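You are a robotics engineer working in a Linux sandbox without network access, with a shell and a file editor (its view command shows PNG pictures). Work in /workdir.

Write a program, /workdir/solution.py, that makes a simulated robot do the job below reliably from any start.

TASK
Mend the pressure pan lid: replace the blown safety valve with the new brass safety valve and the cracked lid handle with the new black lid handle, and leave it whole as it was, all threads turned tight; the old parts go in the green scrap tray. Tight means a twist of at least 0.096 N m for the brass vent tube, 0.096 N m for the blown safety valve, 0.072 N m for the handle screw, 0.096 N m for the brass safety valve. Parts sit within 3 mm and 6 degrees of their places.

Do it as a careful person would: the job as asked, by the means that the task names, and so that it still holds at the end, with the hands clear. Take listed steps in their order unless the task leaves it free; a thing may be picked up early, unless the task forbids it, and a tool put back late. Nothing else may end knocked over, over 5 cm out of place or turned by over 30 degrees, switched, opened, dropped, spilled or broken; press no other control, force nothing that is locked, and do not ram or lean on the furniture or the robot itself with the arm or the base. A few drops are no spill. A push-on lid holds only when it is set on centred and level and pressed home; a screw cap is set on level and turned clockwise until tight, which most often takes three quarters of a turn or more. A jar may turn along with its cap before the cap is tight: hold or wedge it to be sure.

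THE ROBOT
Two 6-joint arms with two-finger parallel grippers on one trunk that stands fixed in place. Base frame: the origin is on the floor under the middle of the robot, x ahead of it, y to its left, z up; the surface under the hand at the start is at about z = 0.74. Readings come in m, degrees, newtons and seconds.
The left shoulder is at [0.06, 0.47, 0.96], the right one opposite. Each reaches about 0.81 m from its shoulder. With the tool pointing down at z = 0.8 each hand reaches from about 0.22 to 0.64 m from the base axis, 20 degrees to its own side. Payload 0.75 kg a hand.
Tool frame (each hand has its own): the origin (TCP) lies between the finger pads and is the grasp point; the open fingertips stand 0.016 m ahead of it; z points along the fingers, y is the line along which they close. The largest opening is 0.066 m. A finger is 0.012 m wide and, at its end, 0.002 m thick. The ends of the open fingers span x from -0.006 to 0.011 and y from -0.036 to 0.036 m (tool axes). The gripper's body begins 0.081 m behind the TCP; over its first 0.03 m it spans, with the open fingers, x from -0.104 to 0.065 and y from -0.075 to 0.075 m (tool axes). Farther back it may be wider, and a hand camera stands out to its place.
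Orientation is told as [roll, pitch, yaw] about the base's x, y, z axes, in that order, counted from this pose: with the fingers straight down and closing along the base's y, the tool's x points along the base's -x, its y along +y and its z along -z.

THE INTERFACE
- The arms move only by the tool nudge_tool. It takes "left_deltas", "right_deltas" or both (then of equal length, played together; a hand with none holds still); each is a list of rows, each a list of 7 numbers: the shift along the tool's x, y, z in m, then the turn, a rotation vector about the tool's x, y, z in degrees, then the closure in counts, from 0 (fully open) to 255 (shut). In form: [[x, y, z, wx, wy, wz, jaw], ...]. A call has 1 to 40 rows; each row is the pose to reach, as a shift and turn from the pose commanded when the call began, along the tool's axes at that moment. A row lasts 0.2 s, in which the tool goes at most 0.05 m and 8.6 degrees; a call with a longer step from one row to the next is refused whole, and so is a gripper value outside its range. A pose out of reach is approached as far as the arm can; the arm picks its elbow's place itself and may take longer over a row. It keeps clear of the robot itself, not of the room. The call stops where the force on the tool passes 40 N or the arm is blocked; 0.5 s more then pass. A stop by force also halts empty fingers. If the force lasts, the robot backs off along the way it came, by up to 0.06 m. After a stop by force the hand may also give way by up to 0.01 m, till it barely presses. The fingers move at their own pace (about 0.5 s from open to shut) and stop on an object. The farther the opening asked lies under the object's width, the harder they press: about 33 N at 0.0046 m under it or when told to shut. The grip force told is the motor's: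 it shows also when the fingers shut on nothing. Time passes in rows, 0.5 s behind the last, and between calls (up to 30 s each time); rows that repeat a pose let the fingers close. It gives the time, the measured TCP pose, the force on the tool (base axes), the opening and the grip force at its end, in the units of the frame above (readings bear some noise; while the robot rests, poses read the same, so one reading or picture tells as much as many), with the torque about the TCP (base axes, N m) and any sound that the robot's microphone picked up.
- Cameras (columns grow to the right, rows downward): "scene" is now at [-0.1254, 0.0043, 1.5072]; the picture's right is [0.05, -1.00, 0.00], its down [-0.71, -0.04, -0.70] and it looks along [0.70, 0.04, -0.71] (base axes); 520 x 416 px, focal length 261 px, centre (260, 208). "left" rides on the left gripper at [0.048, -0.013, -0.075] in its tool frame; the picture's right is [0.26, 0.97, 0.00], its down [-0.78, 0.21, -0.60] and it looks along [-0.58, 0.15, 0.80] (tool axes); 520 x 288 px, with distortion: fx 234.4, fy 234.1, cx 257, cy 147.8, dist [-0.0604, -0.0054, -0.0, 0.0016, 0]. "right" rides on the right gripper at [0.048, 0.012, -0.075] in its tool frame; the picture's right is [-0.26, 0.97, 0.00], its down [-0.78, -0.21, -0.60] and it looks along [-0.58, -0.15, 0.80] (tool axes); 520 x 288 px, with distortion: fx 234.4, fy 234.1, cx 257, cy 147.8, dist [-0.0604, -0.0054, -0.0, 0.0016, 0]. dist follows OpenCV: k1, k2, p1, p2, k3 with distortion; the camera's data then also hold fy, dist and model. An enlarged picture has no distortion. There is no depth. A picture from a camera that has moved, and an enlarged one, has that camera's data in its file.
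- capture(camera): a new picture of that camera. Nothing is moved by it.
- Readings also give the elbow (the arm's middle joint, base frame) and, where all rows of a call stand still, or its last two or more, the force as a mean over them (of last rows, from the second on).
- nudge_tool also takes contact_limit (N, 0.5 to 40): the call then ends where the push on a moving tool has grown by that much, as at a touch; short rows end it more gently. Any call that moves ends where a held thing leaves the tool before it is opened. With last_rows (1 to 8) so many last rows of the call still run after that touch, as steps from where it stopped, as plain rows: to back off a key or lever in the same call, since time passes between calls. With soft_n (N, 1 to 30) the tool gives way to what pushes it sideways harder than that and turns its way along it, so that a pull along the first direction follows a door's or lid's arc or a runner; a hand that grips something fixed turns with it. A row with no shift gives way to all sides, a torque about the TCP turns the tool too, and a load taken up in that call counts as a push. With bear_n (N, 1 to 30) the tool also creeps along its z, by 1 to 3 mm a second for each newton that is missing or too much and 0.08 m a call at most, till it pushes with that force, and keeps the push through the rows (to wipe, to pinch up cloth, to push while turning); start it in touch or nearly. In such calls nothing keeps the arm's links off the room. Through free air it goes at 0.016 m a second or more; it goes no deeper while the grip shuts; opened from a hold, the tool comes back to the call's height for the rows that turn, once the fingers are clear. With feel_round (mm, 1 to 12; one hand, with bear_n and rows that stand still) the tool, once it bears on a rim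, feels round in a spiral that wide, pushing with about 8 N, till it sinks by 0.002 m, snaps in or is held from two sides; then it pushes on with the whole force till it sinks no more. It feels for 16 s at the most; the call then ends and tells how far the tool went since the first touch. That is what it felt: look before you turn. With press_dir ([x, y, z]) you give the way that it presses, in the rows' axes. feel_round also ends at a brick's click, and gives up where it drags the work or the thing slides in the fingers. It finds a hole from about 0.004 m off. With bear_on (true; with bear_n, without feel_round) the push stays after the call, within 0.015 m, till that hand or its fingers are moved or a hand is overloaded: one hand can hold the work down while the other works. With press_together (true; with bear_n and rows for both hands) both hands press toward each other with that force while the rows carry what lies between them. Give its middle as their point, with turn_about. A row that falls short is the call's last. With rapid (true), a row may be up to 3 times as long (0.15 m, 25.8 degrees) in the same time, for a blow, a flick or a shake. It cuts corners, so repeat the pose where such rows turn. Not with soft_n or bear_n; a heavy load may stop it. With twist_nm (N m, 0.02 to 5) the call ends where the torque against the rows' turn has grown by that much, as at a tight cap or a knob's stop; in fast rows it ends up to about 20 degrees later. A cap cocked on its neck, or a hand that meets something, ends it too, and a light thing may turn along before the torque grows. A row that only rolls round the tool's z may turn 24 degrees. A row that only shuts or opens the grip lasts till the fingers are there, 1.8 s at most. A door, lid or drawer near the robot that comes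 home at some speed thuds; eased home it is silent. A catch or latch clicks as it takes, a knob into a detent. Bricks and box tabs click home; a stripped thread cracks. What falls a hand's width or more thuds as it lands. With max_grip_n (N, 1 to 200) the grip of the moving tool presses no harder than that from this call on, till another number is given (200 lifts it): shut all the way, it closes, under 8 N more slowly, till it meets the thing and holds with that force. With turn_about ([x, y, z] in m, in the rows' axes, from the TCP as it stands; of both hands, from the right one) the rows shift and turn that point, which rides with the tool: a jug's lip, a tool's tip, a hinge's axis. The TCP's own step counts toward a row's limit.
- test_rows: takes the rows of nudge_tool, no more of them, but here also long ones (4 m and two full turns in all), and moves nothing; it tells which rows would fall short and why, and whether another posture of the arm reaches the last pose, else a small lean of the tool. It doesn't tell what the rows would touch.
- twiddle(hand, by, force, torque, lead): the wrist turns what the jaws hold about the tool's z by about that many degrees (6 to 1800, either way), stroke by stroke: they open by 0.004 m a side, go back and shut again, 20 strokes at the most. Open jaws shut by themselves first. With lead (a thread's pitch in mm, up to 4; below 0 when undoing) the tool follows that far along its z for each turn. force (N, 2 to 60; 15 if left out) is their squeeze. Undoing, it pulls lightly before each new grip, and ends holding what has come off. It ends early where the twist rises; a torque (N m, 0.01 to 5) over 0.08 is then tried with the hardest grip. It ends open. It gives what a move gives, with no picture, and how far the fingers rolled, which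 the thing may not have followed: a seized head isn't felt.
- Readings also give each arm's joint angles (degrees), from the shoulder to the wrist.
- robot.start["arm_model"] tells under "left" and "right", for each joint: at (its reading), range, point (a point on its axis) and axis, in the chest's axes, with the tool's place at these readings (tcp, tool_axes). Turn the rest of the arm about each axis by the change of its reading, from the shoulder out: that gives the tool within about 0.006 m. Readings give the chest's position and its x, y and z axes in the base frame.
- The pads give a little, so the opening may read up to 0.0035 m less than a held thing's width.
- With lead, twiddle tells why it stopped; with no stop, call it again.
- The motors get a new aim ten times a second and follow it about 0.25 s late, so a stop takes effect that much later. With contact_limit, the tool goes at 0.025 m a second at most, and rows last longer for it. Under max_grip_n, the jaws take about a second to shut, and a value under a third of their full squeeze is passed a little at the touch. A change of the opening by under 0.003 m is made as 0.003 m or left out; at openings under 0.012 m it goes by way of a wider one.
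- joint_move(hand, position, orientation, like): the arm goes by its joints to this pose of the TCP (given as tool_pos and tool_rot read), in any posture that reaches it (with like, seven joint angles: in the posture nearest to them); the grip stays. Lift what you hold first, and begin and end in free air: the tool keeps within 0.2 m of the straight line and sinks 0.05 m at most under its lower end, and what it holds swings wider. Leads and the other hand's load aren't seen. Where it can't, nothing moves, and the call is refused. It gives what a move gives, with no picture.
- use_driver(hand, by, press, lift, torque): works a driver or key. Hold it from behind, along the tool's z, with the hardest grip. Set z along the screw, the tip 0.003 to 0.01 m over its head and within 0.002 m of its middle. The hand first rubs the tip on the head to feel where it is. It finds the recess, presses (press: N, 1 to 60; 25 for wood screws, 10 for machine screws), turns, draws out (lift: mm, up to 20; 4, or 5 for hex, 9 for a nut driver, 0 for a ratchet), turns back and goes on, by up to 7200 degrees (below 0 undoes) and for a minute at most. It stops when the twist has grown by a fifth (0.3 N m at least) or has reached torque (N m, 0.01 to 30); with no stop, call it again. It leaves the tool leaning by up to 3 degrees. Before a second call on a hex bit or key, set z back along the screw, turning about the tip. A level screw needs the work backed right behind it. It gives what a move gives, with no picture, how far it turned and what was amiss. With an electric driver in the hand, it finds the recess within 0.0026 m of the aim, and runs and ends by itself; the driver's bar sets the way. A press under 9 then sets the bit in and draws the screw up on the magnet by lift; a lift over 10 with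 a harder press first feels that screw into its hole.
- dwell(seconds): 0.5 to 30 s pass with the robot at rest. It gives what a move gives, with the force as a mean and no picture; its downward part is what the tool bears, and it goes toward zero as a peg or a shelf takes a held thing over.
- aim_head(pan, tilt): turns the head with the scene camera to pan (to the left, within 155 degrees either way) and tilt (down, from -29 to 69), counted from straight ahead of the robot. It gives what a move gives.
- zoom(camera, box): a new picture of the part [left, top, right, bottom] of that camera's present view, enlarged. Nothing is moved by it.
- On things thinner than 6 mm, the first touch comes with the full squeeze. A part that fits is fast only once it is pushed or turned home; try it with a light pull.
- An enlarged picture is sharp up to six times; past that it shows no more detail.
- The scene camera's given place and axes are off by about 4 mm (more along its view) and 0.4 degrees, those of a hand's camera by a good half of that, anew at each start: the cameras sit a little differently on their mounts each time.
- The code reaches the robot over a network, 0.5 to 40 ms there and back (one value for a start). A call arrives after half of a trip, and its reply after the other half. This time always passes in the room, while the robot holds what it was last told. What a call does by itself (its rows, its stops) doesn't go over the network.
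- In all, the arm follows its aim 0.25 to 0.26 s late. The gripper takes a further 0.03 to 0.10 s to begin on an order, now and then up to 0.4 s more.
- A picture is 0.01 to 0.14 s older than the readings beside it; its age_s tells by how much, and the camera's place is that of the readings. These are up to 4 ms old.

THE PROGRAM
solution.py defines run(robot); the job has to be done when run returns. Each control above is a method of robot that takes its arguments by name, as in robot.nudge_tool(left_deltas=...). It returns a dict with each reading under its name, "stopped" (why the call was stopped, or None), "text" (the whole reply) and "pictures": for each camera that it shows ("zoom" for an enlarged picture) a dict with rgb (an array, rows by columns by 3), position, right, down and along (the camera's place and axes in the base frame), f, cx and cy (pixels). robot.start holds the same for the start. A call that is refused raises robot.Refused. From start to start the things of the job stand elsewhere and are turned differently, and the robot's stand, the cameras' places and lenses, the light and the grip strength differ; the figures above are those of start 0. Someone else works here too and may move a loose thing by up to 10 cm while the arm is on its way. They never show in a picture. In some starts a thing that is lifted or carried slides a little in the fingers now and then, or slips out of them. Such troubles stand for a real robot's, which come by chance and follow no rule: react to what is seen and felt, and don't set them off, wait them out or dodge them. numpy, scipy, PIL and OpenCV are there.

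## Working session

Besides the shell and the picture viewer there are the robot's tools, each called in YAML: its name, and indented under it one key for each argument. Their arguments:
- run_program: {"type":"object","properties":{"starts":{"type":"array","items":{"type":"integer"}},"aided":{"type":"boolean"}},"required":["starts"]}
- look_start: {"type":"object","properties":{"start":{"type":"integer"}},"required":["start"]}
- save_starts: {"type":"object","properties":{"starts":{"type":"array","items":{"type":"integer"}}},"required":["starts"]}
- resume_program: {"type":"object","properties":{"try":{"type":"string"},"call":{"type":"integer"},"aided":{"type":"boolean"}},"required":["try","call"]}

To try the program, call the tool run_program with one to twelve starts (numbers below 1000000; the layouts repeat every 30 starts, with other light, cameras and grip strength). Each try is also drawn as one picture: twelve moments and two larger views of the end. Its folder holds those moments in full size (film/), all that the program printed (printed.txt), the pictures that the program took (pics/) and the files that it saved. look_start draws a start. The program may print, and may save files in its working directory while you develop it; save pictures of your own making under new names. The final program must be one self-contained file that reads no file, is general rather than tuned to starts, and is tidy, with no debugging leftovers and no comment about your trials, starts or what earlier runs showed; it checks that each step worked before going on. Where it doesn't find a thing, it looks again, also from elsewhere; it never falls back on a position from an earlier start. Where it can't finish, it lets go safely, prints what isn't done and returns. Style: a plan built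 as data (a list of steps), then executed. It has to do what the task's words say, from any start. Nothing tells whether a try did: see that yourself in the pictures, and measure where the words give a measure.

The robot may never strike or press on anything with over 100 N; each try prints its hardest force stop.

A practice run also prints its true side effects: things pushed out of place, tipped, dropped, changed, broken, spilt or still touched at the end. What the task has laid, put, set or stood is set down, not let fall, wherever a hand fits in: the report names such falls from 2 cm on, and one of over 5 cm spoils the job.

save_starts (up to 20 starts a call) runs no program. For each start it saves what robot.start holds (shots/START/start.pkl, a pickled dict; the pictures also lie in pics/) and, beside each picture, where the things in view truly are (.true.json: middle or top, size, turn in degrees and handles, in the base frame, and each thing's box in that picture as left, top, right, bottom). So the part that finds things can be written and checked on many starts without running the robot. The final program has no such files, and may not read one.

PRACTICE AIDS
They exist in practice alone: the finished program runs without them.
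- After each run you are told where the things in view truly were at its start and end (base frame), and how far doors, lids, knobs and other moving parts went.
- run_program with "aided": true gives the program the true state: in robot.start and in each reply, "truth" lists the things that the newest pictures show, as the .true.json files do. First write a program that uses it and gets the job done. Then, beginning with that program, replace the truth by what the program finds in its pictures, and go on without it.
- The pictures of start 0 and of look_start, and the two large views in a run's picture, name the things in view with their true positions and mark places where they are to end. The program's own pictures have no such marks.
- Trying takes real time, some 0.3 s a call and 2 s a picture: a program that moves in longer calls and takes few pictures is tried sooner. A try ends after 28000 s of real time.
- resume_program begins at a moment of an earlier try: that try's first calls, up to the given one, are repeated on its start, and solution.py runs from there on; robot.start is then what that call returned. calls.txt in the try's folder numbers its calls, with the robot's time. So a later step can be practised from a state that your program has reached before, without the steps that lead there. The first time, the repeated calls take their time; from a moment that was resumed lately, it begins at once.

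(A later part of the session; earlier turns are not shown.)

View /workdir/view/setb.png

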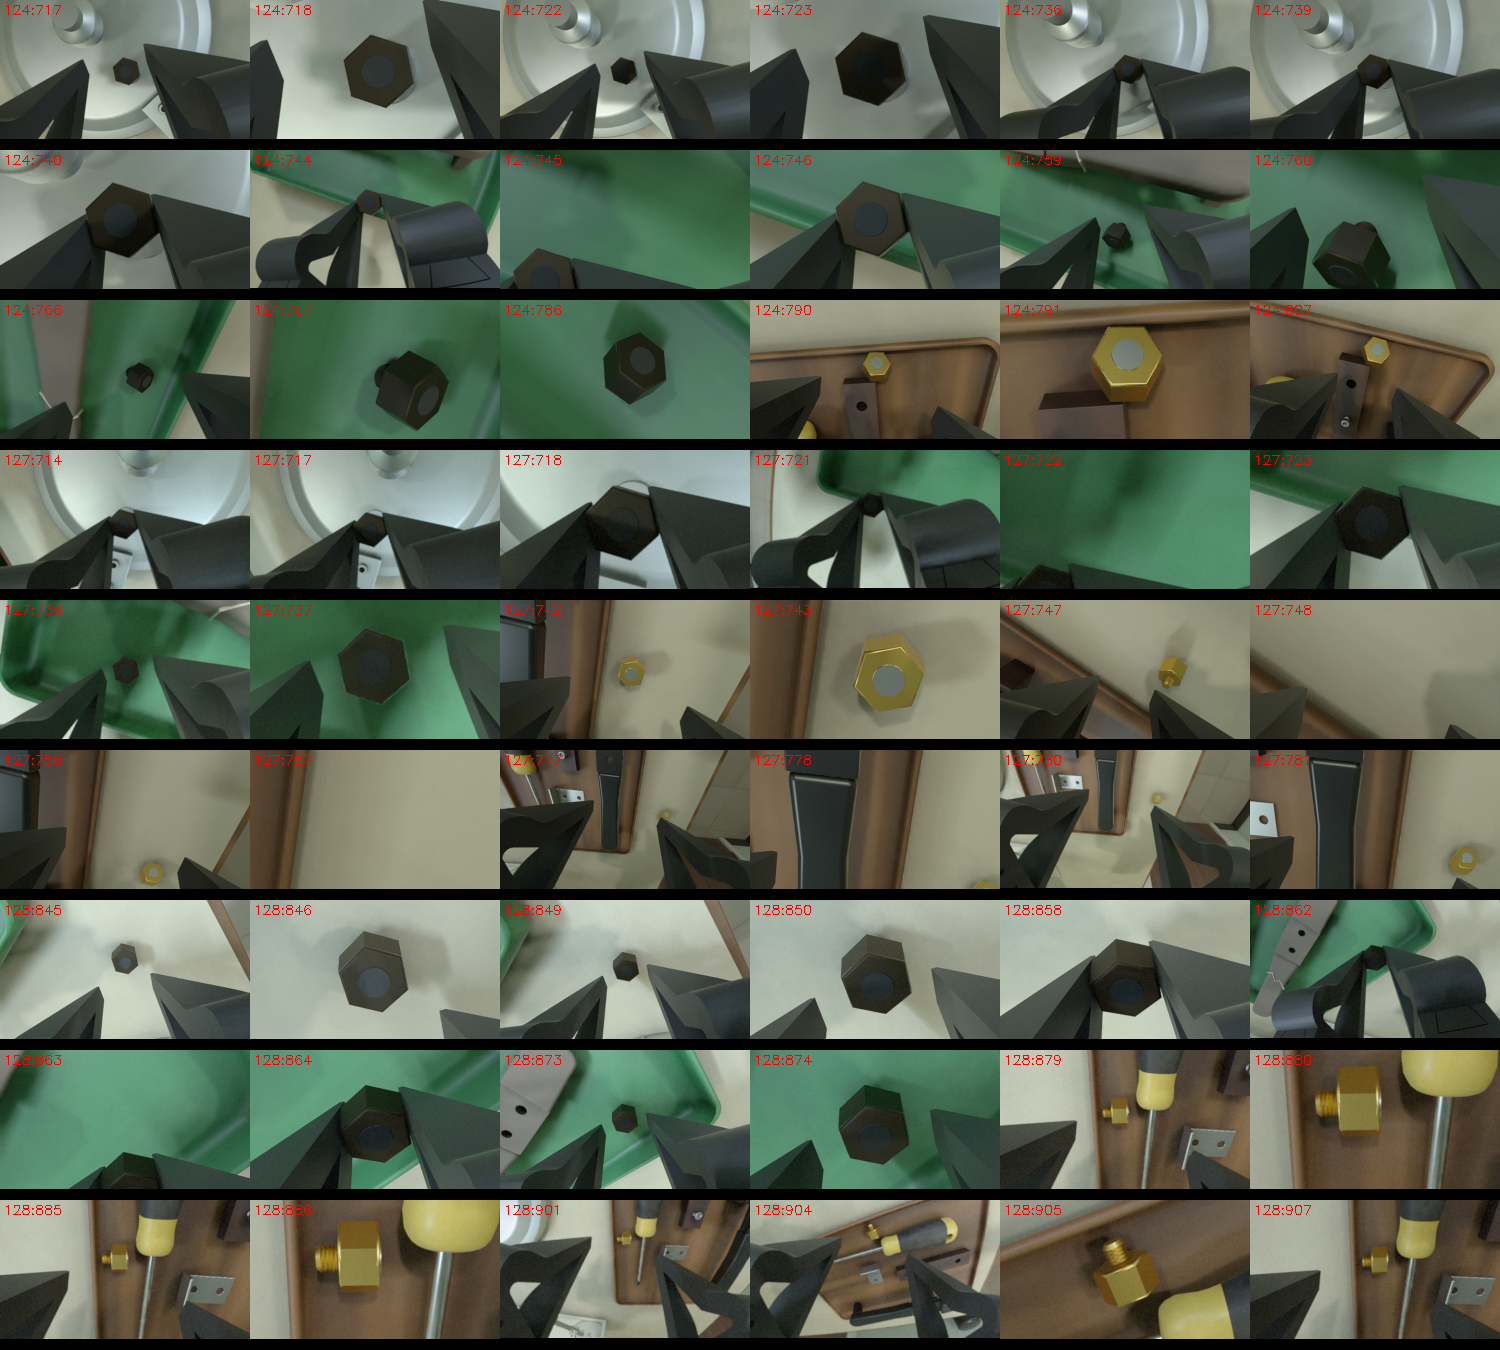

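View /workdir/view/ends.png

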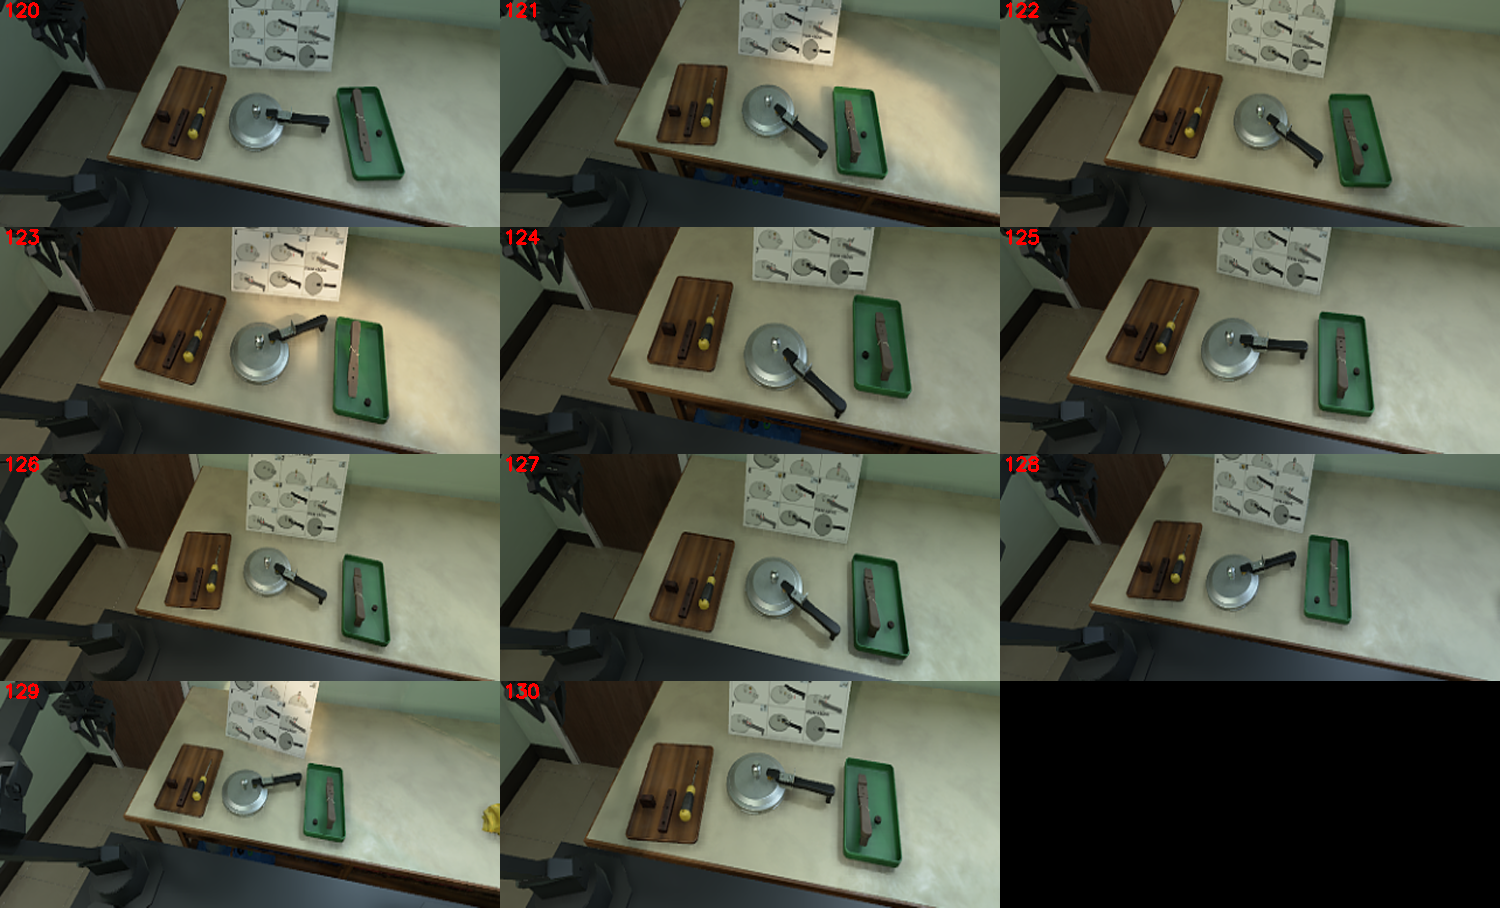

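View /workdir/view/last.png

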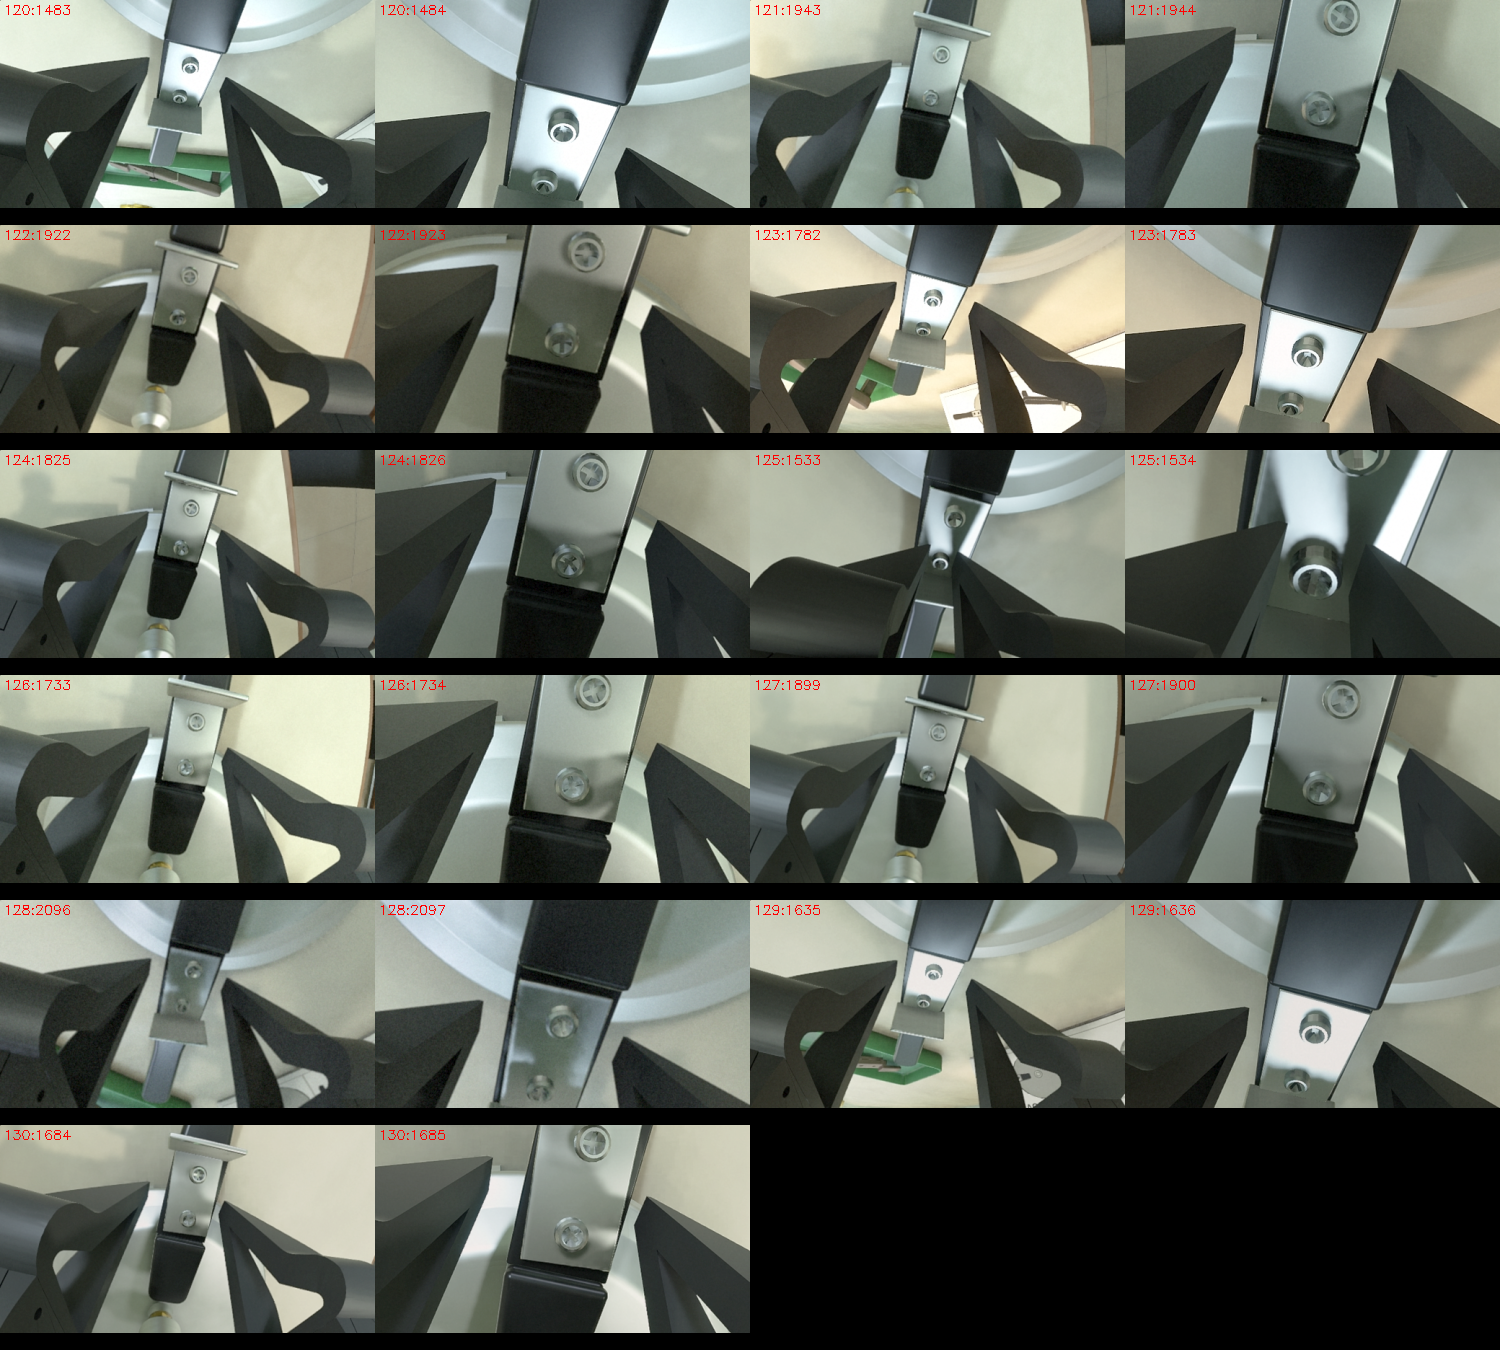

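```bash
cd /workdir; cmp solution.py runs/046_start120/solution.py && echo "solution.py is the file that was tried"; grep -nE "open\(|truth|pickle|imwrite" solution.py; grep -n "print(" solution.py
```

```text
solution.py is the file that was tried
2609:            print(f"Setback in '{step.text}': {trouble}")
2630:    print("Not done: " + "; ".join(step.text for step in left) if left else "The lid is mended.")
```

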